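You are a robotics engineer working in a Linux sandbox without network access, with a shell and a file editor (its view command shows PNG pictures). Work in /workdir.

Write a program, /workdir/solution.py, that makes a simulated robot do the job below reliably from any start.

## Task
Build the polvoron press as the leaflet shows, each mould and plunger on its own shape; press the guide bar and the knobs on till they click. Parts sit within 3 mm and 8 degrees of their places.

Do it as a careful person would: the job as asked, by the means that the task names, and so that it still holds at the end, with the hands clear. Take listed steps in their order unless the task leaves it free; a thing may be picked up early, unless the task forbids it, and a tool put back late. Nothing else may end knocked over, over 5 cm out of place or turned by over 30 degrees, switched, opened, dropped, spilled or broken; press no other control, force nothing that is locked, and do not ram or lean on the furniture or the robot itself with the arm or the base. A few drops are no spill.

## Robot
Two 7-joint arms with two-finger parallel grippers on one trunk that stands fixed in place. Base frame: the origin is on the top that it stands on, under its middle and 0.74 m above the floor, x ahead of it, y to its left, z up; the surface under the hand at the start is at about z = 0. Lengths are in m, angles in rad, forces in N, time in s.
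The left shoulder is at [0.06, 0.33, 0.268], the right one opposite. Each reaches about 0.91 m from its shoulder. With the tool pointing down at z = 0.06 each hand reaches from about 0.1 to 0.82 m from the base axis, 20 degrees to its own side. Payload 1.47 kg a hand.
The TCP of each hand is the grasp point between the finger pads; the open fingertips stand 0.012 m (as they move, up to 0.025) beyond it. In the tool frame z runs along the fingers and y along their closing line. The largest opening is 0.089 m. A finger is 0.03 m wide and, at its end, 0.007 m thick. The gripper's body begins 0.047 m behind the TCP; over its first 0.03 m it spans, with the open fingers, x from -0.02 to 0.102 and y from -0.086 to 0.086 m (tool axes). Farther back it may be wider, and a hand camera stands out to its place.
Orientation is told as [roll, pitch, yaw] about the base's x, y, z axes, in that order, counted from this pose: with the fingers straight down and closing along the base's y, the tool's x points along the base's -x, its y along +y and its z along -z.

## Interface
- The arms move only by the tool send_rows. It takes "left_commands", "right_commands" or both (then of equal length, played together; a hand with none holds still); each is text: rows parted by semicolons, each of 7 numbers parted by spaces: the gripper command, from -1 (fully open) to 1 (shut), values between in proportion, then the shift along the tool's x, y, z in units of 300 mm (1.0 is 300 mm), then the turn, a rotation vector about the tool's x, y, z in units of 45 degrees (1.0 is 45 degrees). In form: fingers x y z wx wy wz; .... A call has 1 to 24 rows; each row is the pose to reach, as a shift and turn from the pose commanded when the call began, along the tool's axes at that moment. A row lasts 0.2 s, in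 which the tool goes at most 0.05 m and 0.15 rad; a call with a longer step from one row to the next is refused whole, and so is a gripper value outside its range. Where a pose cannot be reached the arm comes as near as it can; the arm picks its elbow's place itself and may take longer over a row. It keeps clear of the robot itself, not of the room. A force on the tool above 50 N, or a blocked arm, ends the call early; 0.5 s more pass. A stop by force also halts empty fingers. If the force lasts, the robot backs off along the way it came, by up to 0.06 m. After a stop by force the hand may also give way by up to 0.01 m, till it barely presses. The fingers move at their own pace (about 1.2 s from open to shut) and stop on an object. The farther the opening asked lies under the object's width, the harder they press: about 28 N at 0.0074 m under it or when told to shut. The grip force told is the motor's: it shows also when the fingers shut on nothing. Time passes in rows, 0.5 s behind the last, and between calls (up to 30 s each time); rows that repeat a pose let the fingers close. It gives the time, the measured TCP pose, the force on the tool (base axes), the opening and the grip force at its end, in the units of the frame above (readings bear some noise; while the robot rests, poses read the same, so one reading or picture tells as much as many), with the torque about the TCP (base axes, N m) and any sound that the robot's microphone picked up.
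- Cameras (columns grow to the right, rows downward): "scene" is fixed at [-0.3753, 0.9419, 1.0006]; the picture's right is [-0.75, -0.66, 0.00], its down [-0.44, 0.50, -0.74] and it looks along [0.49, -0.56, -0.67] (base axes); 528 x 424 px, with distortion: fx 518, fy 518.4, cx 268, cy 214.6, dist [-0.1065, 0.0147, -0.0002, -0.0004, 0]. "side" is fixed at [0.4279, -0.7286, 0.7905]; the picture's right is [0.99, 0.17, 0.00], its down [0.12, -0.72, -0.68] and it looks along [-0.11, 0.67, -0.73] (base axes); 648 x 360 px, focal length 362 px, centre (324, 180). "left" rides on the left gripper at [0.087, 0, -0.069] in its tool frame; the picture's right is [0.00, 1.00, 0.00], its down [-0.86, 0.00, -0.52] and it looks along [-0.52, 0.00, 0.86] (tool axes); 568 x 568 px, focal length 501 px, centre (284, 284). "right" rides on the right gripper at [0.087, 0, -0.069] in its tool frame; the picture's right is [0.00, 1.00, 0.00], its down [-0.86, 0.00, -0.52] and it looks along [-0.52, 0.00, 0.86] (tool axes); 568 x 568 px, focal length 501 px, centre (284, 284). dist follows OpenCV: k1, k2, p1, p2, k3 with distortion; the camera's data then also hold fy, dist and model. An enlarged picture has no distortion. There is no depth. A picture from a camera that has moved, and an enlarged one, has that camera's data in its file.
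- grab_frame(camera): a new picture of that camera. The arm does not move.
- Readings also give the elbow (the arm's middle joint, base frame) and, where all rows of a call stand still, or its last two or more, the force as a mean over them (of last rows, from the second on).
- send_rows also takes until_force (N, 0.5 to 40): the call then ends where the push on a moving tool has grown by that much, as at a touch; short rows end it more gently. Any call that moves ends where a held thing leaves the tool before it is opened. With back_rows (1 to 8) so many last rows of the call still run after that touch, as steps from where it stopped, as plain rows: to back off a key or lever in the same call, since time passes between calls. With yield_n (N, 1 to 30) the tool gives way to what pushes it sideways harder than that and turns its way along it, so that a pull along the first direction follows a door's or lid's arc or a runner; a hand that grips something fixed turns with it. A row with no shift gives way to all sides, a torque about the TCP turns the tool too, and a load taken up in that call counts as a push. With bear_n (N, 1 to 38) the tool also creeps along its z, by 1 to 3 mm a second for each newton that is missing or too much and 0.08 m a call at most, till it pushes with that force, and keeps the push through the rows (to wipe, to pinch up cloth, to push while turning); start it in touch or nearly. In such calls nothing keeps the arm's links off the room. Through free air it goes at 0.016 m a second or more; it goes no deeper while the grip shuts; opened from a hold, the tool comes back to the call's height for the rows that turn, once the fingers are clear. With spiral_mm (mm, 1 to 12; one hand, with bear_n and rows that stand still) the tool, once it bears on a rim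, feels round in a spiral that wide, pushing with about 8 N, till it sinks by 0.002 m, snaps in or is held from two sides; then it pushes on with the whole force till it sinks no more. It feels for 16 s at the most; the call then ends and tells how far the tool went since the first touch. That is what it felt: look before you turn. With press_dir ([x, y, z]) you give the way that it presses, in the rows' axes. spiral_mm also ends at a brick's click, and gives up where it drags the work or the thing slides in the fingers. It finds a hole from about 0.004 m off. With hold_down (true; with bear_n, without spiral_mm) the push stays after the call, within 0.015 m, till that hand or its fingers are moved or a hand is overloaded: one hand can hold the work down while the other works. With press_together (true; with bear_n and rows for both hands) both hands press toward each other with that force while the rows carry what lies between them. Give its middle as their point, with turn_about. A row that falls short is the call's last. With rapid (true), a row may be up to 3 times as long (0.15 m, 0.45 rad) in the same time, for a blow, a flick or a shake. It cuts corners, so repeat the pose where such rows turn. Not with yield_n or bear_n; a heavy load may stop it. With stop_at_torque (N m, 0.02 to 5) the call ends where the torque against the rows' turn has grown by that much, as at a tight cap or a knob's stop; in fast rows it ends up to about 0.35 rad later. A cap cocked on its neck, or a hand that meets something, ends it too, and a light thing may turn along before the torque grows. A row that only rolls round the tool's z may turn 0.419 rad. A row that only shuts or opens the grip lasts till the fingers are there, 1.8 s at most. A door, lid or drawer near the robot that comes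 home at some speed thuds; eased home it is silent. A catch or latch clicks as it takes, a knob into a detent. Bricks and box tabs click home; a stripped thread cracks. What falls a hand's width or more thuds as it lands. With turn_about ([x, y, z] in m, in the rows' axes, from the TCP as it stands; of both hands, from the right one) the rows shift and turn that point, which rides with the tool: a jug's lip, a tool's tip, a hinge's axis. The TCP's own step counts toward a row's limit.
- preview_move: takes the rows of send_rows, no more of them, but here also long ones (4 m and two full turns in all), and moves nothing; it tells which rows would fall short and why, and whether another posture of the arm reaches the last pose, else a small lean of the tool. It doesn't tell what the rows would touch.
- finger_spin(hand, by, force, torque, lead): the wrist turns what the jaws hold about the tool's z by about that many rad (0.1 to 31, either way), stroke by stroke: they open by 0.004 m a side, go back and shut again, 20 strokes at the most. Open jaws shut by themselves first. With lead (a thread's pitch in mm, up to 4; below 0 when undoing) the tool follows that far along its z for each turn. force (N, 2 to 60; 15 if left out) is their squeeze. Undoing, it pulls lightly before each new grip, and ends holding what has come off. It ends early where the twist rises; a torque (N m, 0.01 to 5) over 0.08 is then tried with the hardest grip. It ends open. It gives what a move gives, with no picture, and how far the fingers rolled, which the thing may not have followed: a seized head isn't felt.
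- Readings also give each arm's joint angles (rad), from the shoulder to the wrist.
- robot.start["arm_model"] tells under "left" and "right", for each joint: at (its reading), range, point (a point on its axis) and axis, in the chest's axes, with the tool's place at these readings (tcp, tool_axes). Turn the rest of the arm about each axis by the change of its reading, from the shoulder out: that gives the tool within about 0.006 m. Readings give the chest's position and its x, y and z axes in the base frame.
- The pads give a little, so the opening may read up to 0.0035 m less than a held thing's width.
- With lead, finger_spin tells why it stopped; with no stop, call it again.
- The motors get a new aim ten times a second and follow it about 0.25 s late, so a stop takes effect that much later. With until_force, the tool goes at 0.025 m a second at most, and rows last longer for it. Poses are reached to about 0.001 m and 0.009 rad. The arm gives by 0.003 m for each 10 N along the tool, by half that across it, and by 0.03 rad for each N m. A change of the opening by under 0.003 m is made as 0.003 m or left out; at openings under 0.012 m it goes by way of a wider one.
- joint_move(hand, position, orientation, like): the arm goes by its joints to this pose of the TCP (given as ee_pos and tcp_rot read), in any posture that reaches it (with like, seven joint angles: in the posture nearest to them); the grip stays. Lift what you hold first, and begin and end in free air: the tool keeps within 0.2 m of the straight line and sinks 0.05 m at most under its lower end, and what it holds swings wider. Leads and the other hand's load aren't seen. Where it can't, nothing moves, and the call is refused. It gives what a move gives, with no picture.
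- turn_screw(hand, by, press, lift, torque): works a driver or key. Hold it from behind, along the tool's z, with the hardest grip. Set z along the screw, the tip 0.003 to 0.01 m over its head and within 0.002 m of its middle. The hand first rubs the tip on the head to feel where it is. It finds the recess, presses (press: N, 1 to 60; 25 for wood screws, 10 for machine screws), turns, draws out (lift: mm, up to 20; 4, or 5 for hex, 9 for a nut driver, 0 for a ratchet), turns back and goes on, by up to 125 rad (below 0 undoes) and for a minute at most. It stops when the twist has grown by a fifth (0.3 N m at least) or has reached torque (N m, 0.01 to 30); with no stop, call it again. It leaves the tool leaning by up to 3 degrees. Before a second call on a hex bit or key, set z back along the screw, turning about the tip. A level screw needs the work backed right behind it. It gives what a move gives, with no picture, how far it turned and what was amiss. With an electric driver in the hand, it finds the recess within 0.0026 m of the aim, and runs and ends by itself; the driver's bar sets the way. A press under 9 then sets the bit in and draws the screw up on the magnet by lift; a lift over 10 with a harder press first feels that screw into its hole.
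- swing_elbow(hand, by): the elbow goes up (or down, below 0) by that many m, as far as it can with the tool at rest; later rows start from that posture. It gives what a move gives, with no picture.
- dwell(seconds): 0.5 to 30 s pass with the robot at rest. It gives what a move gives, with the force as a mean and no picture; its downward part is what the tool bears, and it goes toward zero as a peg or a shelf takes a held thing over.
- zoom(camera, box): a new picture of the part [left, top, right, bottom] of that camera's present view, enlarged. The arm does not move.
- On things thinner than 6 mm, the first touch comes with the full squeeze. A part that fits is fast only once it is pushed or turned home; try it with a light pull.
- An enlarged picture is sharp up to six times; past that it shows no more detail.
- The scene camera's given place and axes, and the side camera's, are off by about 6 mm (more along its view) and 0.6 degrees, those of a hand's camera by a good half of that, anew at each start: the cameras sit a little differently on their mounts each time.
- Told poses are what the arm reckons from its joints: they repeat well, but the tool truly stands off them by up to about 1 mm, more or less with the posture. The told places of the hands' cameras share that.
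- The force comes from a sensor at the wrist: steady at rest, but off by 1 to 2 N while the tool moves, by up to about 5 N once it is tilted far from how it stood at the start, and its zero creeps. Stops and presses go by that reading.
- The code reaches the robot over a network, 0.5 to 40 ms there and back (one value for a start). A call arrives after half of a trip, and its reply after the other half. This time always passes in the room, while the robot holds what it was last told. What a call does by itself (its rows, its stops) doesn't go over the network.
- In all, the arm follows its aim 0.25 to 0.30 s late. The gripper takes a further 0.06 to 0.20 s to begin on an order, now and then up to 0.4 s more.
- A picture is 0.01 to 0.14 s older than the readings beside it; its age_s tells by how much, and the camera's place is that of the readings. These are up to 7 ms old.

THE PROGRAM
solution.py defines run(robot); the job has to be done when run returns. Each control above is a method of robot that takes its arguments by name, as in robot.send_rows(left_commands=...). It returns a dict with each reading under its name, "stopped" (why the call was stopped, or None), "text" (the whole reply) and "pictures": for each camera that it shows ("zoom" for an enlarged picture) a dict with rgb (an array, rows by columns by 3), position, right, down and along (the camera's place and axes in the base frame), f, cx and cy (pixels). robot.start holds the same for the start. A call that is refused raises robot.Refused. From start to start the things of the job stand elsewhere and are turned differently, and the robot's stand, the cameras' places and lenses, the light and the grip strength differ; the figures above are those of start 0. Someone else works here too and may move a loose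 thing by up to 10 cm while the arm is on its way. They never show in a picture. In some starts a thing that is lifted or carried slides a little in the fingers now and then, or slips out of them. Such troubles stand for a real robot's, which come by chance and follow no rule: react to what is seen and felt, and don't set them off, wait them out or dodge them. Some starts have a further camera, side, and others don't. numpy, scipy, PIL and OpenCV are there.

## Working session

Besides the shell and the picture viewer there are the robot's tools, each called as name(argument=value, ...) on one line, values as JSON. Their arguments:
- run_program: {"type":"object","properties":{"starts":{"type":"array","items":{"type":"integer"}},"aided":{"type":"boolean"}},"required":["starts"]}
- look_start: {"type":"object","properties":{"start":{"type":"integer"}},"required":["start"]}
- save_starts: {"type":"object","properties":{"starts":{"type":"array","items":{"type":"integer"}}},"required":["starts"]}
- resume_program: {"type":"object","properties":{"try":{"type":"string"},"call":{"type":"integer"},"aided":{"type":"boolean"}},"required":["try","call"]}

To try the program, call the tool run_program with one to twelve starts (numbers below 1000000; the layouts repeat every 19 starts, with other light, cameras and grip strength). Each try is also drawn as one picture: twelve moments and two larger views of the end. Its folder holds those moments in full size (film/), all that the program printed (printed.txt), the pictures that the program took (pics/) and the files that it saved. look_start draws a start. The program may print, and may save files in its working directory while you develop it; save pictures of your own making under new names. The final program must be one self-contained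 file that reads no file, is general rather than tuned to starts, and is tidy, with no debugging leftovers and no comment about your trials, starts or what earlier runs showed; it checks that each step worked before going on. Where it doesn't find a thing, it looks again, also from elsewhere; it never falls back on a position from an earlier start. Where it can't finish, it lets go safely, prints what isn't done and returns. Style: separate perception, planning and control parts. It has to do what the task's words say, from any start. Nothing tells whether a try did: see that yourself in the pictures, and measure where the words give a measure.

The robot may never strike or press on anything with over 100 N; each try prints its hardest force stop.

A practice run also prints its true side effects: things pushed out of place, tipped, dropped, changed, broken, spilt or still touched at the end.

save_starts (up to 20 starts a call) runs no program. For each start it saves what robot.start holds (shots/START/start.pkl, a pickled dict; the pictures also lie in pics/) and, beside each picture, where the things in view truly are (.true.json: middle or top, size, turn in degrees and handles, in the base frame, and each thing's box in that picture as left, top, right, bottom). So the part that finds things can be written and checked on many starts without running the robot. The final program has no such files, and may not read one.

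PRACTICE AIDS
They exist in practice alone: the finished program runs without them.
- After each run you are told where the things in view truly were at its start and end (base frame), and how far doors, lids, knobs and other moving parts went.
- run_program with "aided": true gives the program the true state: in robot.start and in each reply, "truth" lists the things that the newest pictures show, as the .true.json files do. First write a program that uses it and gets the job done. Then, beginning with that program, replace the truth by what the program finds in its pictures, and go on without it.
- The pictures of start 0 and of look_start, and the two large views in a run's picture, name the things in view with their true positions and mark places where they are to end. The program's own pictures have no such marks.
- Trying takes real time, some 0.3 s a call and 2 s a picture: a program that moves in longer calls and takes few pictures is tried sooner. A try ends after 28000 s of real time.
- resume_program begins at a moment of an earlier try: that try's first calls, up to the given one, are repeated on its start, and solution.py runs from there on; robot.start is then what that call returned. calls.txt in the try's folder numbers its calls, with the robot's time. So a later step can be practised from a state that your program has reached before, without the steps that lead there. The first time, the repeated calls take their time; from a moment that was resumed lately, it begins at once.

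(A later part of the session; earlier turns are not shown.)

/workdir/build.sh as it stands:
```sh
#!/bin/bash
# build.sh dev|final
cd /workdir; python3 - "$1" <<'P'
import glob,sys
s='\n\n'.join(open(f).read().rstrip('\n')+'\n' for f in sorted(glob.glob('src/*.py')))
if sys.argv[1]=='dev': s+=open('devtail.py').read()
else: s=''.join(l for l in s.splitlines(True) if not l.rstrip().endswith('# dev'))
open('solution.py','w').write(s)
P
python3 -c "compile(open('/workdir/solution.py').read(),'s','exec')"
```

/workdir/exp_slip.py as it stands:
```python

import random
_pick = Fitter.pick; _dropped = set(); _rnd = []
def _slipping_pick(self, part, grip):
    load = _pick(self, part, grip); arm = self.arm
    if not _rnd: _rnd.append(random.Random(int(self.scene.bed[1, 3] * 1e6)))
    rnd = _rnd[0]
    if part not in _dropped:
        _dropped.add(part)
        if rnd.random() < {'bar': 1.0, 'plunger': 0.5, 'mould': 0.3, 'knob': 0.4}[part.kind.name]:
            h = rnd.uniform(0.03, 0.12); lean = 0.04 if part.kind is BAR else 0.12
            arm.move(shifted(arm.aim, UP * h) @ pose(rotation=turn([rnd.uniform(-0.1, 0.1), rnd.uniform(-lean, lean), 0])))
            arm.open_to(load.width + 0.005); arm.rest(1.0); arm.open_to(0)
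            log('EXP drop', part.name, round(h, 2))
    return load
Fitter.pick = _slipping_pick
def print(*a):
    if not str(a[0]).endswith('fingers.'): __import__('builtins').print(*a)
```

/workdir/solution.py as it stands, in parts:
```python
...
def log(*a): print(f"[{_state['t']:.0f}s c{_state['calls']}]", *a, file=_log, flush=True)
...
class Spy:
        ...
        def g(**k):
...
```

```bash
cd /workdir; head -n -2 exp_slip.py > t && mv t exp_slip.py; tail -4 exp_slip.py; ./build.sh dev; cat exp_slip.py >> solution.py; python3 - <<'E'
import runpy,os
os.chdir('/tmp'); g=runpy.run_path('/workdir/solution.py'); g['log']('ok'); print(open('/tmp/log.txt').read())
E
```

```text
            arm.open_to(load.width + 0.005); arm.rest(1.0); arm.open_to(0)
            log('EXP drop', part.name, round(h, 2))
    return load
Fitter.pick = _slipping_pick
[0s c0] ok
```

run_program(starts=[120,121,122,123,124,125,126,127,128,129,130,131], aided=true)

```text
start 120: the program ran to its end; ended at 1157 s after 884 calls; force stops 1, the hardest at 50 N; side effects: none; picture: runs/025_start120/film.png
truly, at the start (base frame, m): press bed middle [0.361, -0.01, 0.055], turned -88.0 degrees; round mould middle [0.254, 0.207, 0.016], turned 158.0 degrees; round plunger middle [0.249, -0.337, 0.043], turned 162.0 degrees; square mould middle [0.217, 0.272, 0.016], turned 175.0 degrees; square plunger middle [0.311, -0.23, 0.043], turned -116.0 degrees; oval mould middle [0.453, 0.229, 0.016], turned -67.0 degrees; oval plunger middle [0.142, -0.229, 0.039], turned -38.0 degrees; triangular mould middle [0.383, 0.235, 0.016], turned -46.0 degrees; triangular plunger middle [0.375, -0.327, 0.043], turned 143.0 degrees; six-sided mould middle [0.305,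 0.31, 0.016], turned -75.0 degrees; six-sided plunger middle [0.402, -0.267, 0.043], turned -85.0 degrees; red knob middle [0.411, 0.388, 0.014], turned -90.0 degrees; blue knob middle [0.22, 0.353, 0.014], turned -32.0 degrees; yellow knob middle [0.467, 0.388, 0.014], turned -90.0 degrees; green knob middle [0.299, 0.388, 0.014], turned -90.0 degrees; purple knob middle [0.355, 0.388, 0.014], turned -90.0 degrees
truly, at the end (base frame, m): press bed middle [0.361, -0.01, 0.055], turned -88.0 degrees; round mould middle [0.357, 0.094, 0.032], turned 160.0 degrees; round plunger middle [0.357, 0.094, 0.064], turned -158.0 degrees; square mould middle [0.359, 0.042, 0.032], turned 92.0 degrees; square plunger middle [0.359, 0.043, 0.064], turned -88.0 degrees; oval mould middle [0.361, -0.01, 0.032], turned -88.0 degrees; oval plunger middle [0.36, -0.01, 0.064], turned -88.0 degrees; triangular mould middle [0.367, -0.061, 0.032], turned -88.0 degrees; triangular plunger middle [0.361, -0.058, 0.064], turned 32.0 degrees; six-sided mould middle [0.364, -0.113, 0.032], turned -28.0 degrees; six-sided plunger middle [0.364, -0.113, 0.064], turned -28.0 degrees; red knob middle [0.41, 0.388, 0.014], turned -90.0 degrees; blue knob middle [0.219, 0.354, 0.014], turned -32.0 degrees; yellow knob middle [0.466, 0.388, 0.014], turned -90.0 degrees; green knob middle [0.298, 0.388, 0.014], turned -90.0 degrees; purple knob middle [0.354, 0.388, 0.014], turned -90.0 degrees
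The round plunger: it slipped out of the fingers.
The triangular plunger: it slipped out of the fingers.
The guide bar: it slipped out of the fingers.
The guide bar: the fingers did not get it squarely.
The guide bar: the fingers did not get it squarely.
The guide bar: the fingers did not get it squarely.
The guide bar: the fingers did not get it squarely.
The guide bar: the fingers did not get it squarely.
The guide bar: the fingers did not get it squarely.
The guide bar: the fingers did not get it squarely.
The guide bar: the fingers did not get it squarely.
The guide bar: the fingers did not get it squarely.
The guide bar: the fingers did not get it squarely.
The guide bar: the fingers did not get it squarely.
The guide bar: the fingers did not get it squarely.
The guide bar: the fingers did not get it squarely.
Not fitted: guide bar, yellow knob, purple knob, red knob, green knob, blue knob.

start 121: the program ran to its end; ended at 1499 s after 1008 calls; force stops 0; side effects: none; picture: runs/025_start121/film.png
truly, at the start (base frame, m): press bed middle [0.332, 0.133, 0.055], turned -175.0 degrees; round mould middle [0.482, 0.495, 0.016], turned 97.0 degrees; round plunger middle [0.484, 0.028, 0.039], turned -117.0 degrees; square mould middle [0.211, 0.349, 0.012], turned -150.0 degrees; square plunger middle [0.374, -0.037, 0.043], turned -92.0 degrees; oval mould middle [0.468, 0.428, 0.016], turned -12.0 degrees; oval plunger middle [0.115, -0.009, 0.039], turned -40.0 degrees; triangular mould middle [0.437, 0.329, 0.012], turned 110.0 degrees; triangular plunger middle [0.426, -0.022, 0.043], turned 105.0 degrees; six-sided mould middle [0.245, 0.484, 0.016], turned 128.0 degrees; six-sided plunger middle [0.476, -0.123, 0.043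], turned -94.0 degrees; red knob middle [0.411, 0.588, 0.014], turned -90.0 degrees; blue knob middle [0.13, 0.642, 0.01], turned -130.0 degrees; yellow knob middle [0.467, 0.588, 0.014], turned -90.0 degrees; green knob middle [0.299, 0.588, 0.014], turned -90.0 degrees; purple knob middle [0.355, 0.588, 0.014], turned -90.0 degrees
truly, at the end (base frame, m): press bed middle [0.332, 0.133, 0.055], turned -175.0 degrees; round mould middle [0.436, 0.141, 0.032], turned -35.0 degrees; round plunger middle [0.435, 0.141, 0.064], turned -98.0 degrees; square mould middle [0.384, 0.137, 0.032], turned 5.0 degrees; square plunger middle [0.384, 0.136, 0.064], turned -84.0 degrees; oval mould middle [0.332, 0.132, 0.032], turned 4.0 degrees; oval plunger middle [0.333, 0.132, 0.064], turned 4.0 degrees; triangular mould middle [0.276, 0.131, 0.032], turned 65.0 degrees; triangular plunger middle [0.28, 0.125, 0.064], turned -175.0 degrees; six-sided mould middle [0.228, 0.124, 0.032], turned 64.0 degrees; six-sided plunger middle [0.227, 0.124, 0.064], turned 124.0 degrees; red knob middle [0.435, 0.141, 0.103], turned -145.0 degrees; blue knob middle [0.384, 0.136, 0.103], turned 146.0 degrees; yellow knob middle [0.333, 0.132, 0.103], turned -105.0 degrees; green knob middle [0.28, 0.129, 0.103], turned -175.0 degrees; purple knob middle [0.227, 0.124, 0.103], turned -175.0 degrees
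The oval mould: it slipped out of the fingers.
The six-sided plunger: it slipped out of the fingers.
The triangular plunger: it slipped out of the fingers.
The guide bar: it slipped out of the fingers.
The yellow knob: it slipped out of the fingers.
The yellow knob: there is no way to take it.
The press is built.

start 122: the program ran to its end; ended at 1401 s after 850 calls; force stops 0; side effects: none; picture: runs/025_start122/film.png
truly, at the start (base frame, m): press bed middle [0.319, -0.144, 0.055], turned -5.0 degrees; round mould middle [0.446, 0.118, 0.016], turned 39.0 degrees; round plunger middle [0.314, -0.421, 0.043], turned 44.0 degrees; square mould middle [0.321, 0.122, 0.016], turned -103.0 degrees; square plunger middle [0.473, -0.307, 0.043], turned 1.0 degrees; oval mould middle [0.438, 0.221, 0.016], turned 111.0 degrees; oval plunger middle [0.296, -0.361, 0.043], turned 149.0 degrees; triangular mould middle [0.295, 0.029, 0.012], turned -134.0 degrees; triangular plunger middle [0.475, -0.408, 0.043], turned -10.0 degrees; six-sided mould middle [0.274, 0.216, 0.016], turned 43.0 degrees; six-sided plunger middle [0.395, -0.361, 0.043], turned 27.0 degrees; red knob middle [0.411, 0.288, 0.014], turned -90.0 degrees; blue knob middle [0.083, 0.217, 0.01], turned -119.0 degrees; yellow knob middle [0.467, 0.288, 0.014], turned -90.0 degrees; green knob middle [0.299, 0.288, 0.014], turned -90.0 degrees; purple knob middle [0.355, 0.288, 0.014], turned -90.0 degrees
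truly, at the end (base frame, m): press bed middle [0.319, -0.144, 0.055], turned -5.0 degrees; round mould middle [0.216, -0.136, 0.032], turned 66.0 degrees; round plunger middle [0.314, -0.421, 0.043], turned 44.0 degrees; square mould middle [0.324, 0.123, 0.016], turned 116.0 degrees; square plunger middle [0.473, -0.307, 0.043], turned 1.0 degrees; oval mould middle [0.32, -0.145, 0.032], turned -5.0 degrees; oval plunger middle [0.296, -0.361, 0.043], turned 149.0 degrees; triangular mould middle [0.375, -0.152, 0.032], turned -125.0 degrees; triangular plunger middle [0.475, -0.408, 0.043], turned -10.0 degrees; six-sided mould middle [0.423, -0.154, 0.032], turned 175.0 degrees; six-sided plunger middle [0.395, -0.361, 0.043], turned 27.0 degrees; red knob middle [0.411, 0.288, 0.014], turned -90.0 degrees; blue knob middle [0.083, 0.217, 0.01], turned -119.0 degrees; yellow knob middle [0.467, 0.288, 0.014], turned -90.0 degrees; green knob middle [0.299, 0.288, 0.014], turned -90.0 degrees; purple knob middle [0.355, 0.288, 0.014], turned -90.0 degrees
The oval mould: it is not where it was.
The six-sided mould: it slipped out of the fingers.
The round mould: it slipped out of the fingers.
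The square mould: it slipped out of the fingers.
The square mould: there is no way to take it.
The square mould: it is not where it was.
The square mould: there is no way to take it.
The square mould: there is no way to take it.
The square mould: there is no way to take it.
The square mould: there is no way to take it.
The square mould: there is no way to take it.
The square mould: there is no way to take it.
The square mould: there is no way to take it.
The square mould: it is not where it was.
The square mould: there is no way to take it.
Not fitted: square mould, oval plunger, six-sided plunger, round plunger, triangular plunger, square plunger, guide bar, yellow knob, purple knob, red knob, green knob, blue knob.

start 123: the program ran to its end; ended at 1073 s after 665 calls; force stops 0; side effects: none; picture: runs/025_start123/film.png
truly, at the start (base frame, m): press bed middle [0.351, -0.125, 0.055], turned -5.0 degrees; round mould middle [0.32, 0.205, 0.016], turned 174.0 degrees; round plunger middle [0.455, -0.248, 0.039], turned -132.0 degrees; square mould middle [0.24, 0.107, 0.016], turned -42.0 degrees; square plunger middle [0.488, -0.351, 0.043], turned -38.0 degrees; oval mould middle [0.245, 0.193, 0.016], turned -32.0 degrees; oval plunger middle [0.281, -0.365, 0.043], turned 56.0 degrees; triangular mould middle [0.444, 0.032, 0.012], turned 169.0 degrees; triangular plunger middle [0.469, -0.438, 0.043], turned -132.0 degrees; six-sided mould middle [0.36, 0.134, 0.016], turned -52.0 degrees; six-sided plunger middle [0.39, -0.334, 0.043], turned 39.0 degrees; red knob middle [0.411, 0.288, 0.014], turned -90.0 degrees; blue knob middle [0.117, 0.232, 0.01], turned 137.0 degrees; yellow knob middle [0.467, 0.288, 0.014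], turned -90.0 degrees; green knob middle [0.299, 0.288, 0.014], turned -90.0 degrees; purple knob middle [0.355, 0.288, 0.014], turned -90.0 degrees
truly, at the end (base frame, m): press bed middle [0.351, -0.125, 0.055], turned -5.0 degrees; round mould middle [0.248, -0.115, 0.032], turned 140.0 degrees; round plunger middle [0.503, -0.198, 0.01], turned 100.0 degrees; square mould middle [0.299, -0.119, 0.032], turned -96.0 degrees; square plunger middle [0.299, -0.119, 0.064], turned -7.0 degrees; oval mould middle [0.352, -0.125, 0.032], turned -6.0 degrees; oval plunger middle [0.352, -0.126, 0.064], turned 174.0 degrees; triangular mould middle [0.403, -0.126, 0.032], turned -6.0 degrees; triangular plunger middle [0.406, -0.132, 0.064], turned -127.0 degrees; six-sided mould middle [0.455, -0.135, 0.032], turned -66.0 degrees; six-sided plunger middle [0.456, -0.135, 0.064], turned 54.0 degrees; red knob middle [0.411, 0.288, 0.014], turned -90.0 degrees; blue knob middle [0.117, 0.232, 0.01], turned 137.0 degrees; yellow knob middle [0.467, 0.288, 0.014], turned -90.0 degrees; green knob middle [0.299, 0.288, 0.014], turned -90.0 degrees; guide bar middle [0.265, -0.527, 0.021], turned -141.0 degrees
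The triangular mould: it slipped out of the fingers.
The triangular mould: there is no way to take it.
The round plunger: it slipped out of the fingers.
The round plunger: there is no way to take it.
The round plunger: there is no way to take it.
The round plunger: there is no way to take it.
The round plunger: there is no way to take it.
The round plunger: there is no way to take it.
The round plunger: there is no way to take it.
The round plunger: there is no way to take it.
The round plunger: there is no way to take it.
The round plunger: there is no way to take it.
The round plunger: there is no way to take it.
The round plunger: there is no way to take it.
The round plunger: there is no way to take it.
The round plunger: there is no way to take it.
Not fitted: round plunger, guide bar, yellow knob, purple knob, red knob, green knob, blue knob.

start 124: the program ran to its end; ended at 1384 s after 1027 calls; force stops 0; side effects: none; picture: runs/025_start124/film.png
truly, at the start (base frame, m): press bed middle [0.328, -0.226, 0.055], turned 176.0 degrees; round mould middle [0.43, 0.009, 0.016], turned -122.0 degrees; round plunger middle [0.302, -0.493, 0.043], turned 170.0 degrees; square mould middle [0.297, 0.09, 0.016], turned 147.0 degrees; square plunger middle [0.352, -0.429, 0.043], turned 122.0 degrees; oval mould middle [0.225, 0.111, 0.016], turned 128.0 degrees; oval plunger middle [0.212, -0.464, 0.043], turned -133.0 degrees; triangular mould middle [0.407, 0.119, 0.016], turned -119.0 degrees; triangular plunger middle [0.418, -0.466, 0.043], turned 46.0 degrees; six-sided mould middle [0.353, 0.014, 0.016], turned -25.0 degrees; six-sided plunger middle [0.485, -0.346, 0.039], turned -76.0 degrees; red knob middle [0.411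, 0.188, 0.014], turned -90.0 degrees; blue knob middle [0.085, 0.197, 0.01], turned 80.0 degrees; yellow knob middle [0.467, 0.188, 0.014], turned -90.0 degrees; green knob middle [0.299, 0.188, 0.014], turned -90.0 degrees; purple knob middle [0.355, 0.188, 0.014], turned -90.0 degrees
truly, at the end (base frame, m): press bed middle [0.328, -0.227, 0.055], turned 176.0 degrees; round mould middle [0.432, -0.235, 0.032], turned -156.0 degrees; round plunger middle [0.432, -0.235, 0.064], turned -148.0 degrees; square mould middle [0.38, -0.231, 0.032], turned 86.0 degrees; square plunger middle [0.38, -0.231, 0.064], turned 176.0 degrees; oval mould middle [0.328, -0.228, 0.032], turned 176.0 degrees; oval plunger middle [0.329, -0.228, 0.064], turned -5.0 degrees; triangular mould middle [0.28, -0.222, 0.032], turned -64.0 degrees; triangular plunger middle [0.273, -0.222, 0.064], turned 56.0 degrees; six-sided mould middle [0.225, -0.22, 0.032], turned -64.0 degrees; six-sided plunger middle [0.225, -0.219, 0.064], turned -124.0 degrees; red knob middle [0.432, -0.235, 0.103], turned -124.0 degrees; blue knob middle [0.113, 0.269, 0.012], turned 107.0 degrees; yellow knob middle [0.329, -0.228, 0.103], turned -140.0 degrees; green knob middle [0.276, -0.224, 0.103], turned -124.0 degrees; purple knob middle [0.225, -0.219, 0.103], turned 159.0 degrees
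The oval mould: it slipped out of the fingers.
The six-sided plunger: it slipped out of the fingers.
The guide bar: it slipped out of the fingers.
The blue knob: it slipped out of the fingers.
The blue knob: there is no way to take it.
The blue knob: there is no way to take it.
The blue knob: there is no way to take it.
The blue knob: there is no way to take it.
The blue knob: there is no way to take it.
The blue knob: there is no way to take it.
The blue knob: there is no way to take it.
The blue knob: there is no way to take it.
The blue knob: there is no way to take it.
The blue knob: there is no way to take it.
The blue knob: there is no way to take it.
The blue knob: there is no way to take it.
The blue knob: there is no way to take it.
Not fitted: blue knob.

start 125: the program ran to its end; ended at 1598 s after 882 calls; force stops 0; side effects: none; picture: runs/025_start125/film.png
truly, at the start (base frame, m): press bed middle [0.339, -0.202, 0.055], turned 54.0 degrees; round mould middle [0.485, 0.024, 0.016], turned -45.0 degrees; round plunger middle [0.265, -0.535, 0.043], turned 110.0 degrees; square mould middle [0.229, 0.117, 0.016], turned 15.0 degrees; square plunger middle [0.414, -0.421, 0.043], turned 151.0 degrees; oval mould middle [0.44, 0.112, 0.016], turned 53.0 degrees; oval plunger middle [0.168, -0.477, 0.039], turned -94.0 degrees; triangular mould middle [0.365, 0.001, 0.016], turned 110.0 degrees; triangular plunger middle [0.357, -0.522, 0.043], turned -1.0 degrees; six-sided mould middle [0.339, 0.091, 0.016], turned 118.0 degrees; six-sided plunger middle [0.313, -0.465, 0.043], turned 160.0 degrees; red knob middle [0.411, 0.188, 0.014], turned -90.0 degrees; blue knob middle [0.122, 0.212, 0.01], turned 120.0 degrees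; yellow knob middle [0.467, 0.188, 0.014], turned -90.0 degrees; green knob middle [0.299, 0.188, 0.014], turned -90.0 degrees; purple knob middle [0.355, 0.188, 0.014], turned -90.0 degrees
truly, at the end (base frame, m): press bed middle [0.339, -0.202, 0.055], turned 54.0 degrees; round mould middle [0.279, -0.286, 0.032], turned 20.0 degrees; round plunger middle [0.279, -0.286, 0.064], turned 164.0 degrees; square mould middle [0.31, -0.244, 0.032], turned -36.0 degrees; square plunger middle [0.31, -0.244, 0.064], turned 145.0 degrees; oval mould middle [0.34, -0.201, 0.032], turned 55.0 degrees; oval plunger middle [0.341, -0.202, 0.064], turned 54.0 degrees; triangular mould middle [0.374, -0.158, 0.032], turned -66.0 degrees; triangular plunger middle [0.367, -0.157, 0.064], turned 54.0 degrees; six-sided mould middle [0.4, -0.117, 0.032], turned 54.0 degrees; six-sided plunger middle [0.169, -0.476, 0.014], turned 20.0 degrees; red knob middle [0.411, 0.188, 0.014], turned -90.0 degrees; blue knob middle [0.122, 0.212, 0.01], turned 120.0 degrees; yellow knob middle [0.467, 0.188, 0.014], turned -90.0 degrees; green knob middle [0.299, 0.188, 0.014], turned -90.0 degrees; purple knob middle [0.355, 0.188, 0.014], turned -90.0 degrees
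The round mould: it slipped out of the fingers.
The six-sided plunger: it slipped out of the fingers.
The six-sided plunger: the fingers did not get it squarely.
The six-sided plunger: the fingers did not get it squarely.
The six-sided plunger: the fingers did not get it squarely.
The six-sided plunger: the fingers did not get it squarely.
The six-sided plunger: the fingers did not get it squarely.
The square plunger: it slipped out of the fingers.
The six-sided plunger: the fingers did not get it squarely.
The six-sided plunger: the fingers did not get it squarely.
The six-sided plunger: the fingers did not get it squarely.
The six-sided plunger: the fingers did not get it squarely.
The six-sided plunger: the fingers did not get it squarely.
The six-sided plunger: the fingers did not get it squarely.
The six-sided plunger: the fingers did not get it squarely.
Not fitted: six-sided plunger, guide bar, yellow knob, purple knob, red knob, green knob, blue knob.

start 126: the program ran to its end; ended at 2376 s after 1743 calls; force stops 0; side effects: none; picture: runs/025_start126/film.png
truly, at the start (base frame, m): press bed middle [0.329, -0.047, 0.055], turned 2.0 degrees; round mould middle [0.427, 0.122, 0.016], turned 102.0 degrees; round plunger middle [0.217, -0.243, 0.039], turned -13.0 degrees; square mould middle [0.371, 0.207, 0.016], turned -14.0 degrees; square plunger middle [0.331, -0.322, 0.043], turned -123.0 degrees; oval mould middle [0.474, 0.204, 0.016], turned 63.0 degrees; oval plunger middle [0.249, -0.307, 0.043], turned -110.0 degrees; triangular mould middle [0.341, 0.115, 0.016], turned 62.0 degrees; triangular plunger middle [0.34, -0.412, 0.043], turned 138.0 degrees; six-sided mould middle [0.237, 0.229, 0.016], turned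 -158.0 degrees; six-sided plunger middle [0.45, -0.248, 0.039], turned 155.0 degrees; red knob middle [0.411, 0.288, 0.014], turned -90.0 degrees; blue knob middle [0.076, 0.189, 0.01], turned 179.0 degrees; yellow knob middle [0.467, 0.288, 0.014], turned -90.0 degrees; green knob middle [0.299, 0.288, 0.014], turned -90.0 degrees; purple knob middle [0.355, 0.288, 0.014], turned -90.0 degrees
truly, at the end (base frame, m): press bed middle [0.328, -0.047, 0.055], turned 2.0 degrees; round mould middle [0.225, -0.052, 0.032], turned 70.0 degrees; round plunger middle [0.224, -0.052, 0.064], turned -10.0 degrees; square mould middle [0.276, -0.05, 0.032], turned -88.0 degrees; square plunger middle [0.276, -0.05, 0.064], turned -89.0 degrees; oval mould middle [0.329, -0.048, 0.032], turned 3.0 degrees; oval plunger middle [0.329, -0.048, 0.064], turned 2.0 degrees; triangular mould middle [0.381, -0.041, 0.032], turned 2.0 degrees; triangular plunger middle [0.378, -0.048, 0.064], turned 122.0 degrees; six-sided mould middle [0.432, -0.044, 0.032], turned 122.0 degrees; six-sided plunger middle [0.432, -0.044, 0.064], turned -177.0 degrees; red knob middle [0.224, -0.052, 0.103], turned -120.0 degrees; blue knob middle [0.276, -0.05, 0.103], turned -162.0 degrees; yellow knob middle [0.329, -0.048, 0.103], turned -132.0 degrees; green knob middle [0.381, -0.045, 0.103], turned -133.0 degrees; purple knob middle [0.38, 0.242, 0.017], turned 170.0 degrees
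The six-sided mould: it slipped out of the fingers.
The six-sided plunger: it slipped out of the fingers.
The triangular plunger: it slipped out of the fingers.
The guide bar: it slipped out of the fingers.
The guide bar: it slipped out of the fingers.
The purple knob: it slipped out of the fingers.
The purple knob: it is not where it was.
The purple knob: it is not where it was.
The purple knob: it is not where it was.
The purple knob: it is not where it was.
The purple knob: it is not where it was.
The purple knob: it is not where it was.
The red knob: it slipped out of the fingers.
The purple knob: it is not where it was.
The purple knob: it is not where it was.
The purple knob: it is not where it was.
The purple knob: it is not where it was.
The purple knob: there is no way to take it.
The purple knob: it is not where it was.
The purple knob: it is not where it was.
Not fitted: purple knob.

start 127: the program ran to its end; ended at 1224 s after 849 calls; force stops 0; side effects: none; picture: runs/025_start127/film.png
truly, at the start (base frame, m): press bed middle [0.371, -0.1, 0.055], turned -95.0 degrees; round mould middle [0.455, 0.135, 0.016], turned -90.0 degrees; round plunger middle [0.224, -0.244, 0.039], turned 58.0 degrees; square mould middle [0.233, 0.039, 0.012], turned -54.0 degrees; square plunger middle [0.47, -0.424, 0.043], turned 24.0 degrees; oval mould middle [0.225, 0.154, 0.016], turned 105.0 degrees; oval plunger middle [0.24, -0.384, 0.043], turned 134.0 degrees; triangular mould middle [0.327, 0.12, 0.016], turned -171.0 degrees; triangular plunger middle [0.466, -0.33, 0.043], turned 0.0 degrees; six-sided mould middle [0.394, 0.108, 0.016], turned -32.0 degrees; six-sided plunger middle [0.302, -0.368, 0.043], turned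 27.0 degrees; red knob middle [0.411, 0.288, 0.014], turned -90.0 degrees; blue knob middle [0.234, 0.299, 0.014], turned 65.0 degrees; yellow knob middle [0.467, 0.288, 0.014], turned -90.0 degrees; green knob middle [0.299, 0.288, 0.014], turned -90.0 degrees; purple knob middle [0.355, 0.288, 0.014], turned -90.0 degrees
truly, at the end (base frame, m): press bed middle [0.371, -0.1, 0.055], turned -95.0 degrees; round mould middle [0.38, 0.004, 0.032], turned -110.0 degrees; round plunger middle [0.38, 0.004, 0.064], turned 82.0 degrees; square mould middle [0.376, -0.048, 0.032], turned -95.0 degrees; square plunger middle [0.376, -0.048, 0.064], turned 85.0 degrees; oval mould middle [0.371, -0.1, 0.032], turned 85.0 degrees; oval plunger middle [0.372, -0.1, 0.064], turned -95.0 degrees; triangular mould middle [0.371, -0.152, 0.032], turned -95.0 degrees; triangular plunger middle [0.365, -0.148, 0.064], turned 26.0 degrees; six-sided mould middle [0.362, -0.204, 0.032], turned -35.0 degrees; six-sided plunger middle [0.362, -0.204, 0.064], turned -95.0 degrees; red knob middle [0.38, 0.004, 0.103], turned -34.0 degrees; blue knob middle [0.376, -0.048, 0.103], turned 15.0 degrees; yellow knob middle [0.372, -0.1, 0.103], turned -141.0 degrees; green knob middle [0.367, -0.152, 0.103], turned -126.0 degrees; purple knob middle [0.362, -0.204, 0.103], turned -140.0 degrees
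The oval mould: it slipped out of the fingers.
The oval plunger: it slipped out of the fingers.
The six-sided plunger: it slipped out of the fingers.
The guide bar: it slipped out of the fingers.
The red knob: it slipped out of the fingers.
The green knob: it slipped out of the fingers.
The press is built.

start 128: the program ran to its end; ended at 2887 s after 1378 calls; force stops 0; side effects: none; picture: runs/025_start128/film.png
truly, at the start (base frame, m): press bed middle [0.362, -0.007, 0.055], turned -93.0 degrees; round mould middle [0.207, 0.143, 0.012], turned 17.0 degrees; round plunger middle [0.338, -0.324, 0.043], turned 4.0 degrees; square mould middle [0.226, 0.303, 0.016], turned 151.0 degrees; square plunger middle [0.488, -0.159, 0.039], turned 86.0 degrees; oval mould middle [0.447, 0.25, 0.016], turned -12.0 degrees; oval plunger middle [0.123, -0.232, 0.039], turned 63.0 degrees; triangular mould middle [0.311, 0.202, 0.016], turned -120.0 degrees; triangular plunger middle [0.47, -0.305, 0.043], turned -22.0 degrees; six-sided mould middle [0.305, 0.31, 0.016], turned -75.0 degrees; six-sided plunger middle [0.392, -0.314, 0.043], turned -151.0 degrees; red knob middle [0.411, 0.388, 0.014], turned -90.0 degrees; blue knob middle [0.231, 0.425, 0.014], turned -116.0 degrees; yellow knob middle [0.467, 0.388, 0.014], turned -90.0 degrees; green knob middle [0.299, 0.388, 0.014], turned -90.0 degrees; purple knob middle [0.355, 0.388, 0.014], turned -90.0 degrees
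truly, at the end (base frame, m): press bed middle [0.362, -0.007, 0.055], turned -93.0 degrees; round mould middle [0.367, 0.097, 0.032], turned -43.0 degrees; round plunger middle [0.367, 0.098, 0.064], turned 61.0 degrees; square mould middle [0.364, 0.046, 0.032], turned 87.0 degrees; square plunger middle [0.365, 0.046, 0.064], turned 87.0 degrees; oval mould middle [0.362, -0.007, 0.032], turned -92.0 degrees; oval plunger middle [0.361, -0.007, 0.064], turned 87.0 degrees; triangular mould middle [0.364, -0.059, 0.032], turned -93.0 degrees; triangular plunger middle [0.533, -0.297, 0.021], turned -78.0 degrees; six-sided mould middle [0.358, -0.111, 0.032], turned -33.0 degrees; six-sided plunger middle [0.358, -0.11, 0.064], turned 147.0 degrees; red knob middle [0.411, 0.388, 0.014], turned -90.0 degrees; blue knob middle [0.231, 0.425, 0.014], turned -116.0 degrees; yellow knob middle [0.467, 0.388, 0.014], turned -90.0 degrees; green knob middle [0.299, 0.388, 0.014], turned -90.0 degrees; purple knob middle [0.355, 0.388, 0.014], turned -90.0 degrees
The six-sided mould: it slipped out of the fingers.
The round mould: it slipped out of the fingers.
The six-sided plunger: it slipped out of the fingers.
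The triangular plunger: it slipped out of the fingers.
The triangular plunger: it is not where it was.
The triangular plunger: it is not where it was.
The triangular plunger: there is no way to take it.
The triangular plunger: there is no way to take it.
The triangular plunger: it is not where it was.
Not fitted: triangular plunger, guide bar, yellow knob, purple knob, red knob, green knob, blue knob.

start 129: the program ran to its end; ended at 1783 s after 1187 calls; force stops 1, the hardest at 50 N; side effects: none; picture: runs/025_start129/film.png
truly, at the start (base frame, m): press bed middle [0.285, -0.105, 0.055], turned 74.0 degrees; round mould middle [0.433, 0.181, 0.016], turned -158.0 degrees; round plunger middle [0.287, -0.401, 0.043], turned 3.0 degrees; square mould middle [0.197, 0.207, 0.016], turned 109.0 degrees; square plunger middle [0.408, -0.419, 0.043], turned 49.0 degrees; oval mould middle [0.355, 0.21, 0.016], turned -30.0 degrees; oval plunger middle [0.201, -0.319, 0.043], turned 109.0 degrees; triangular mould middle [0.36, 0.107, 0.016], turned -74.0 degrees; triangular plunger middle [0.348, -0.409, 0.043], turned 156.0 degrees; six-sided mould middle [0.279, 0.221, 0.016], turned -74.0 degrees; six-sided plunger middle [0.301, -0.316, 0.043], turned -85.0 degrees; red knob middle [0.361, 0.288, 0.014], turned -90.0 degrees; blue knob middle [0.121, 0.177, 0.01], turned 29.0 degrees; yellow knob middle [0.417, 0.288, 0.014], turned -90.0 degrees; green knob middle [0.249, 0.288, 0.014], turned -90.0 degrees; purple knob middle [0.305, 0.288, 0.014], turned -90.0 degrees
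truly, at the end (base frame, m): press bed middle [0.285, -0.105, 0.055], turned 74.0 degrees; round mould middle [0.256, -0.205, 0.032], turned 156.0 degrees; round plunger middle [0.257, -0.205, 0.064], turned -42.0 degrees; square mould middle [0.271, -0.155, 0.032], turned 164.0 degrees; square plunger middle [0.271, -0.156, 0.064], turned 74.0 degrees; oval mould middle [0.286, -0.105, 0.032], turned -107.0 degrees; oval plunger middle [0.286, -0.106, 0.064], turned -105.0 degrees; triangular mould middle [0.303, -0.052, 0.032], turned -46.0 degrees; triangular plunger middle [0.301, -0.059, 0.064], turned -166.0 degrees; six-sided mould middle [0.315, -0.005, 0.032], turned -166.0 degrees; six-sided plunger middle [0.315, -0.005, 0.064], turned -166.0 degrees; red knob middle [0.257, -0.205, 0.103], turned -151.0 degrees; blue knob middle [0.271, -0.156, 0.103], turned 24.0 degrees; yellow knob middle [0.286, -0.106, 0.103], turned -149.0 degrees; green knob middle [0.3, -0.055, 0.103], turned -135.0 degrees; purple knob middle [0.315, -0.005, 0.103], turned -138.0 degrees
The triangular mould: it slipped out of the fingers.
The square mould: it slipped out of the fingers.
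The oval plunger: it slipped out of the fingers.
The six-sided plunger: it slipped out of the fingers.
The round plunger: it slipped out of the fingers.
The round plunger: there is no way to take it.
The round plunger: there is no way to take it.
The round plunger: there is no way to take it.
The round plunger: there is no way to take it.
The round plunger: there is no way to take it.
The round plunger: there is no way to take it.
The guide bar: it slipped out of the fingers.
The purple knob: it slipped out of the fingers.
The green knob: it slipped out of the fingers.
The green knob: the fingers did not get it squarely.
The press is built.

start 130: the program ran to its end; ended at 1470 s after 982 calls; force stops 0; side effects: none; picture: runs/025_start130/film.png
truly, at the start (base frame, m): press bed middle [0.298, -0.114, 0.055], turned 149.0 degrees; round mould middle [0.439, 0.043, 0.012], turned 2.0 degrees; round plunger middle [0.222, -0.271, 0.039], turned -10.0 degrees; square mould middle [0.361, 0.118, 0.016], turned 160.0 degrees; square plunger middle [0.495, -0.258, 0.039], turned -14.0 degrees; oval mould middle [0.428, 0.166, 0.016], turned -179.0 degrees; oval plunger middle [0.245, -0.386, 0.043], turned 83.0 degrees; triangular mould middle [0.25, 0.223, 0.016], turned -102.0 degrees; triangular plunger middle [0.461, -0.428, 0.043], turned -107.0 degrees; six-sided mould middle [0.329, 0.225, 0.016], turned -66.0 degrees; six-sided plunger middle [0.356, -0.324, 0.043], turned 102.0 degrees; red knob middle [0.411, 0.288, 0.014], turned -90.0 degrees; blue knob middle [0.114, 0.22, 0.01], turned -34.0 degrees; yellow knob middle [0.467, 0.288, 0.014], turned -90.0 degrees; green knob middle [0.299, 0.288, 0.014], turned -90.0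 degrees; purple knob middle [0.355, 0.288, 0.014], turned -90.0 degrees
truly, at the end (base frame, m): press bed middle [0.298, -0.114, 0.055], turned 149.0 degrees; round mould middle [0.387, -0.168, 0.032], turned -30.0 degrees; round plunger middle [0.387, -0.168, 0.064], turned 67.0 degrees; square mould middle [0.343, -0.141, 0.032], turned 59.0 degrees; square plunger middle [0.343, -0.142, 0.064], turned 59.0 degrees; oval mould middle [0.299, -0.114, 0.032], turned -31.0 degrees; oval plunger middle [0.299, -0.115, 0.064], turned 149.0 degrees; triangular mould middle [0.257, -0.087, 0.032], turned -91.0 degrees; triangular plunger middle [0.257, -0.087, 0.064], turned -91.0 degrees; six-sided mould middle [0.209, -0.061, 0.032], turned -91.0 degrees; six-sided plunger middle [0.209, -0.061, 0.064], turned -92.0 degrees; red knob middle [0.387, -0.168, 0.103], turned -136.0 degrees; blue knob middle [0.343, -0.142, 0.103], turned -36.0 degrees; yellow knob middle [0.299, -0.115, 0.103], turned -151.0 degrees; green knob middle [0.253, -0.087, 0.103], turned -136.0 degrees; purple knob middle [0.209, -0.061, 0.103], turned -151.0 degrees
The oval mould: it slipped out of the fingers.
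The six-sided plunger: it slipped out of the fingers.
The round plunger: it slipped out of the fingers.
The square plunger: it slipped out of the fingers.
The guide bar: it slipped out of the fingers.
The press is built.

start 131: the program ran to its end; ended at 2408 s after 1542 calls; force stops 0; side effects: none; picture: runs/025_start131/film.png
truly, at the start (base frame, m): press bed middle [0.366, -0.109, 0.055], turned -91.0 degrees; round mould middle [0.461, 0.228, 0.016], turned 78.0 degrees; round plunger middle [0.306, -0.402, 0.043], turned -130.0 degrees; square mould middle [0.233, 0.23, 0.016], turned 164.0 degrees; square plunger middle [0.304, -0.325, 0.043], turned -93.0 degrees; oval mould middle [0.473, 0.046, 0.012], turned -115.0 degrees; oval plunger middle [0.222, -0.362, 0.043], turned -49.0 degrees; triangular mould middle [0.243, 0.141, 0.016], turned -97.0 degrees; triangular plunger middle [0.259, -0.241, 0.039], turned 103.0 degrees; six-sided mould middle [0.49, 0.115, 0.016], turned -171.0 degrees; six-sided plunger middle [0.39, -0.397, 0.043], turned -159.0 degrees; red knob middle [0.411, 0.288, 0.014], turned -90.0 degrees; blue knob middle [0.056, 0.215, 0.01], turned -101.0 degrees; yellow knob middle [0.467, 0.288, 0.014], turned -90.0 degrees; green knob middle [0.299, 0.288, 0.014], turned -90.0 degrees; purple knob middle [0.355, 0.288, 0.014], turned -90.0 degrees
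truly, at the end (base frame, m): press bed middle [0.365, -0.109, 0.055], turned -91.0 degrees; round mould middle [0.366, -0.005, 0.032], turned 32.0 degrees; round plunger middle [0.366, -0.005, 0.064], turned -7.0 degrees; square mould middle [0.366, -0.057, 0.032], turned -1.0 degrees; square plunger middle [0.366, -0.057, 0.064], turned -1.0 degrees; oval mould middle [0.365, -0.109, 0.032], turned -91.0 degrees; oval plunger middle [0.365, -0.109, 0.064], turned -92.0 degrees; triangular mould middle [0.368, -0.161, 0.032], turned -91.0 degrees; triangular plunger middle [0.362, -0.157, 0.064], turned 29.0 degrees; six-sided mould middle [0.364, -0.213, 0.032], turned 149.0 degrees; six-sided plunger middle [0.364, -0.213, 0.064], turned -31.0 degrees; red knob middle [0.366, -0.005, 0.103], turned 32.0 degrees; blue knob middle [0.366, -0.057, 0.103], turned -74.0 degrees; yellow knob middle [0.365, -0.109, 0.103], turned -145.0 degrees; green knob middle [0.364, -0.161, 0.103], turned -144.0 degrees; purple knob middle [0.364, -0.213, 0.103], turned -159.0 degrees
The oval mould: it slipped out of the fingers.
The oval mould: the fingers did not get it squarely.
The round mould: it is not where it was.
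The triangular mould: it is not where it was.
The square mould: it is not where it was.
The square mould: it slipped out of the fingers.
The oval plunger: it slipped out of the fingers.
The six-sided plunger: it slipped out of the fingers.
The round plunger: it slipped out of the fingers.
The triangular plunger: it sits askew in the fingers.
The square plunger: it slipped out of the fingers.
The guide bar: it slipped out of the fingers.
The yellow knob: it is not where it was.
The purple knob: it is not where it was.
The red knob: it is not where it was.
The red knob: it slipped out of the fingers.
The green knob: it is not where it was.
The green knob: it slipped out of the fingers.
The press is built.
```

```bash
cd /workdir; ./build.sh final; cmp solution.py final_v1.py && echo same; cat runs/025_start*/log.txt | grep -c "EXP drop"; cat f.sh; cat dev4.py | head -40; cat pl.py; n=$(grep -n "EXP drop guide" runs/025_start120/log.txt | cut -d: -f1); sed -n "$((n-6)),$((n+26))p" runs/025_start120/log.txt | grep -v " \* " | cut -c1-170
```

```text
same
61
# f.sh rundir from to pattern
awk -v a=$2 -v b=$3 '{split($2,x,/[c\]]/); if (x[2]+0>=a && x[2]+0<=b) print}' runs/$1/log.txt | grep -E "${4:-.}" | sed 's/array//g; s/np.float64//g; s/  */ /g; s/^\[[0-9]*s /[/'| cut -c1-${W:-140} | head -${N:-30}
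import pickle,time,sys,glob,json
for _f in sorted(glob.glob('/workdir/src/*.py')): exec(compile(open(_f).read(),_f,'exec'))
np.set_printoptions(precision=3,suppress=True,linewidth=170)
def draw(v,items,blockers=()):
    im=v.rgb[:,:,::-1].copy()
    for M,P in items:
        for u in v.project(visible_edges(v,M,P,blockers)[0]): cv2.circle(im,tuple(np.round(u*16).astype(int)),14,(0,255,0),-1,cv2.LINE_AA,4)
    return im
def desc(P): return f'{np.round(P[:3,3]*1000,2)} yaw {np.degrees(yaw_of(P)):.2f} tilt {np.degrees(tilt_of(P)):.2f}'
def saveview(name,v,extra=None):
    cv2.imwrite(name+'.png',v.rgb[:,:,::-1])
    pickle.dump(dict(tool=v.tool,camera=v.camera,opening=v.opening,f=v.focal,c=v.centre,extra=extra),open(name+'.pkl','wb'))
def loadview(name):
    d=pickle.load(open(name+'.pkl','rb'))
    v=View(dict(rgb=cv2.imread(name+'.png')[:,:,::-1],f=d['f'],cx=d['c'][0]+0.5,cy=d['c'][1]+0.5),d['tool'],inverse(d['tool'])@d['camera'],d['opening']);v.extra=d['extra']
    return v
def truth(s):
    out={}
    for f in glob.glob(f'/workdir/shots/{s%19}/**/*.true.json',recursive=True):
        d=json.load(open(f))
        for t in (d if isinstance(d,list) else d.get('things',d)): out[t['name']]=t
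    return out

def log(*a): pass
def snap(*a): pass
exec(open('/workdir/t10.py').read().split("if __name__")[0])
def setup(s,name):
    st=pickle.load(open(f'shots/{s%19}/start.pkl','rb'));T=truth(s)
    K={k:Kinematics(st['arm_model'][k],np.array(st['chest position'])) for k in('left','right')}
    S=Scene();S.bed=tpose(T['press bed'])
    for p in S.parts: p.pose=tpose(T[p.name]) if p.name in T else None
    S.widen_room();S.level_spots=[p.pose[:3,3].copy() for p in S.parts if p.pose is not None and p.kind is not BAR]
    part=next(p for p in S.parts if p.name==name)
    for p in S.parts:
        if p is part: break
        p.fitted=True
    return S,K,part
def chain(S,K,part,side='right'):
    o=''
    for i in range(5):
        t0=time.time();tr=Planner(S,part,K,side,[]).next_move()
        if not tr: return o+f' NONE({time.time()-t0:.0f}s)'
        part.pose=tr.place;side=tr.side;home=S.on_bed(*tr.place[:2,3])
        o+=f" {side[0]}{'H' if home else 'S' if stands(tr.place) else 'L'}{tr.cost:.0f}({time.time()-t0:.0f}s)"
        if home: break
    return o
[841s c571]   fitted square plunger True
[841s c571] plan guide bar right 0.28 (404.9 -442.2 13.5 y-174.9 t1.0) -175.0 -88.0 pitch [0. 0.] (361.5 -10.6 69.5 y-88.1 t0.0)
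[846s c578]   confirm 0.94 (405.4 -442.2 15.8 y-175.0 t1.1)
[853s c583]   confirm 0.91 (404.8 -442.6 14.6 y-175.0 t0.9)
[858s c586]   down [0. 0. 0.] [ 0.    0.   -3.24] [0.4 0.  0.6]
[860s c588]   grip 0.026 0.026 28.2 [ 0.3 -0.5  0.2]
[865s c592] EXP drop guide bar 0.08
[865s c592] SETBACK guide bar it slipped out of the fingers
[871s c601]     bar 0.99 (408.1 -476.7 0.6 y4.9 t2.3)
[871s c601] plan guide bar right 0.97 (408.1 -476.7 0.6 y4.9 t2.3) -175.0 -88.0 pitch [0. 0.] (361.5 -10.6 69.5 y91.9 t0.0)
[876s c607]   confirm 0.92 (409.1 -476.2 3.6 y4.9 t1.2)
[883s c612]   confirm 0.91 (408.4 -476.3 1.6 y4.9 t0.9)
[886s c614]    stop send_rows stopped in row 5 (right hand): the force on the tool changed by as much as was asked; the commanded pose now l
[886s c614]   down [ 0.    0.   16.81] [ 0.04  0.42 -1.74] [0.5 0.5 1.4]
[887s c615] SETBACK guide bar the fingers did not get it squarely
[892s c624]     bar 0.97 (408.4 -476.9 0.6 y4.9 t2.1)
[892s c624] plan guide bar right 4.57 (408.4 -476.9 0.6 y4.9 t2.1) -175.0 -88.0 pitch [0. 0.] (361.5 -10.6 69.5 y91.9 t0.0)
[897s c630]   confirm 0.92 (409.1 -475.7 4.1 y4.9 t0.9)
[904s c635]   confirm 0.89 (408.3 -476.2 1.8 y4.9 t0.3)
[907s c637]    stop send_rows stopped in row 6 (right hand): the force on the tool changed by as much as was asked; the commanded pose now l
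[907s c637]   down [0.   0.   8.69] [-0.06  0.18 -1.74] [0.3 0.  1.5]
[908s c638] SETBACK guide bar the fingers did not get it squarely
[913s c647]     bar 0.99 (408.1 -475.9 0.8 y-175.1 t1.9)
[913s c647] plan guide bar right 5.29 (408.1 -475.9 0.8 y-175.1 t1.9) 5.0 92.0 pitch [-0.  0.] (361.5 -10.6 69.5 y-88.1 t0.0)
[920s c653]   confirm 0.91 (406.7 -476.8 4.1 y-175.1 t1.8)
[928s c658]   confirm 0.92 (407.2 -476.2 1.6 y-175.1 t0.4)
[930s c660]    stop send_rows stopped in row 5 (right hand): the force on the tool changed by as much as was asked; the commanded pose now l
[930s c660]   down [ 0.    0.   16.79] [-0.28  0.33 -1.74] [0.5 0.7 1.4]
[931s c661] SETBACK guide bar the fingers did not get it squarely
[937s c670]     bar 0.98 (407.9 -476.5 0.4 y5.0 t0.6)
[937s c670] plan guide bar right 6.57 (407.9 -476.5 0.4 y5.0 t0.6) -175.0 92.0 pitch [-0.  0.] (361.5 -10.6 69.5 y-88.1 t0.0)
[944s c676]   confirm 0.95 (409.0 -475.9 3.0 y4.9 t0.9)
[952s c681]   confirm 0.92 (408.8 -476.2 1.7 y4.9 t0.8)
```

```bash
cd /workdir; cmp solution.py final_v1.py && echo same; wc -l solution.py src/*.py; cat build.sh; cat f.sh; cat exp_slip.py
```

```text
same
  2344 solution.py
   114 src/a_geometry.py
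   135 src/b1_shapes.py
   155 src/b2_kit.py
    45 src/b3_hand.py
   251 src/d1_views.py
   176 src/d2_finding.py
   338 src/d3_scene.py
    94 src/e0_kinematics.py
   119 src/e1_motion.py
   269 src/e2_transfer.py
   136 src/f1_arm.py
    52 src/f2_arms.py
    90 src/f3_scout.py
   334 src/f4_fitter.py
    45 src/g_job.py
  4697 total
#!/bin/bash
# build.sh dev|final
cd /workdir; python3 - "$1" <<'P'
import glob,sys
s='\n\n'.join(open(f).read().rstrip('\n')+'\n' for f in sorted(glob.glob('src/*.py')))
if sys.argv[1]=='dev': s+=open('devtail.py').read()
else: s=''.join(l for l in s.splitlines(True) if not l.rstrip().endswith('# dev'))
open('solution.py','w').write(s)
P
python3 -c "compile(open('/workdir/solution.py').read(),'s','exec')"
# f.sh rundir from to pattern
awk -v a=$2 -v b=$3 '{split($2,x,/[c\]]/); if (x[2]+0>=a && x[2]+0<=b) print}' runs/$1/log.txt | grep -E "${4:-.}" | sed 's/array//g; s/np.float64//g; s/  */ /g; s/^\[[0-9]*s /[/'| cut -c1-${W:-140} | head -${N:-30}

import random
_pick = Fitter.pick; _dropped = set(); _rnd = []
def _slipping_pick(self, part, grip):
    load = _pick(self, part, grip); arm = self.arm
    if not _rnd: _rnd.append(random.Random(int(self.scene.bed[1, 3] * 1e6)))
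    rnd = _rnd[0]
    if part not in _dropped:
        _dropped.add(part)
        if rnd.random() < {'bar': 1.0, 'plunger': 0.5, 'mould': 0.3, 'knob': 0.4}[part.kind.name]:
            h = rnd.uniform(0.03, 0.12); lean = 0.04 if part.kind is BAR else 0.12
            arm.move(shifted(arm.aim, UP * h) @ pose(rotation=turn([rnd.uniform(-0.1, 0.1), rnd.uniform(-lean, lean), 0])))
            arm.open_to(load.width + 0.005); arm.rest(1.0); arm.open_to(0)
            log('EXP drop', part.name, round(h, 2))
    return load
Fitter.pick = _slipping_pick
```

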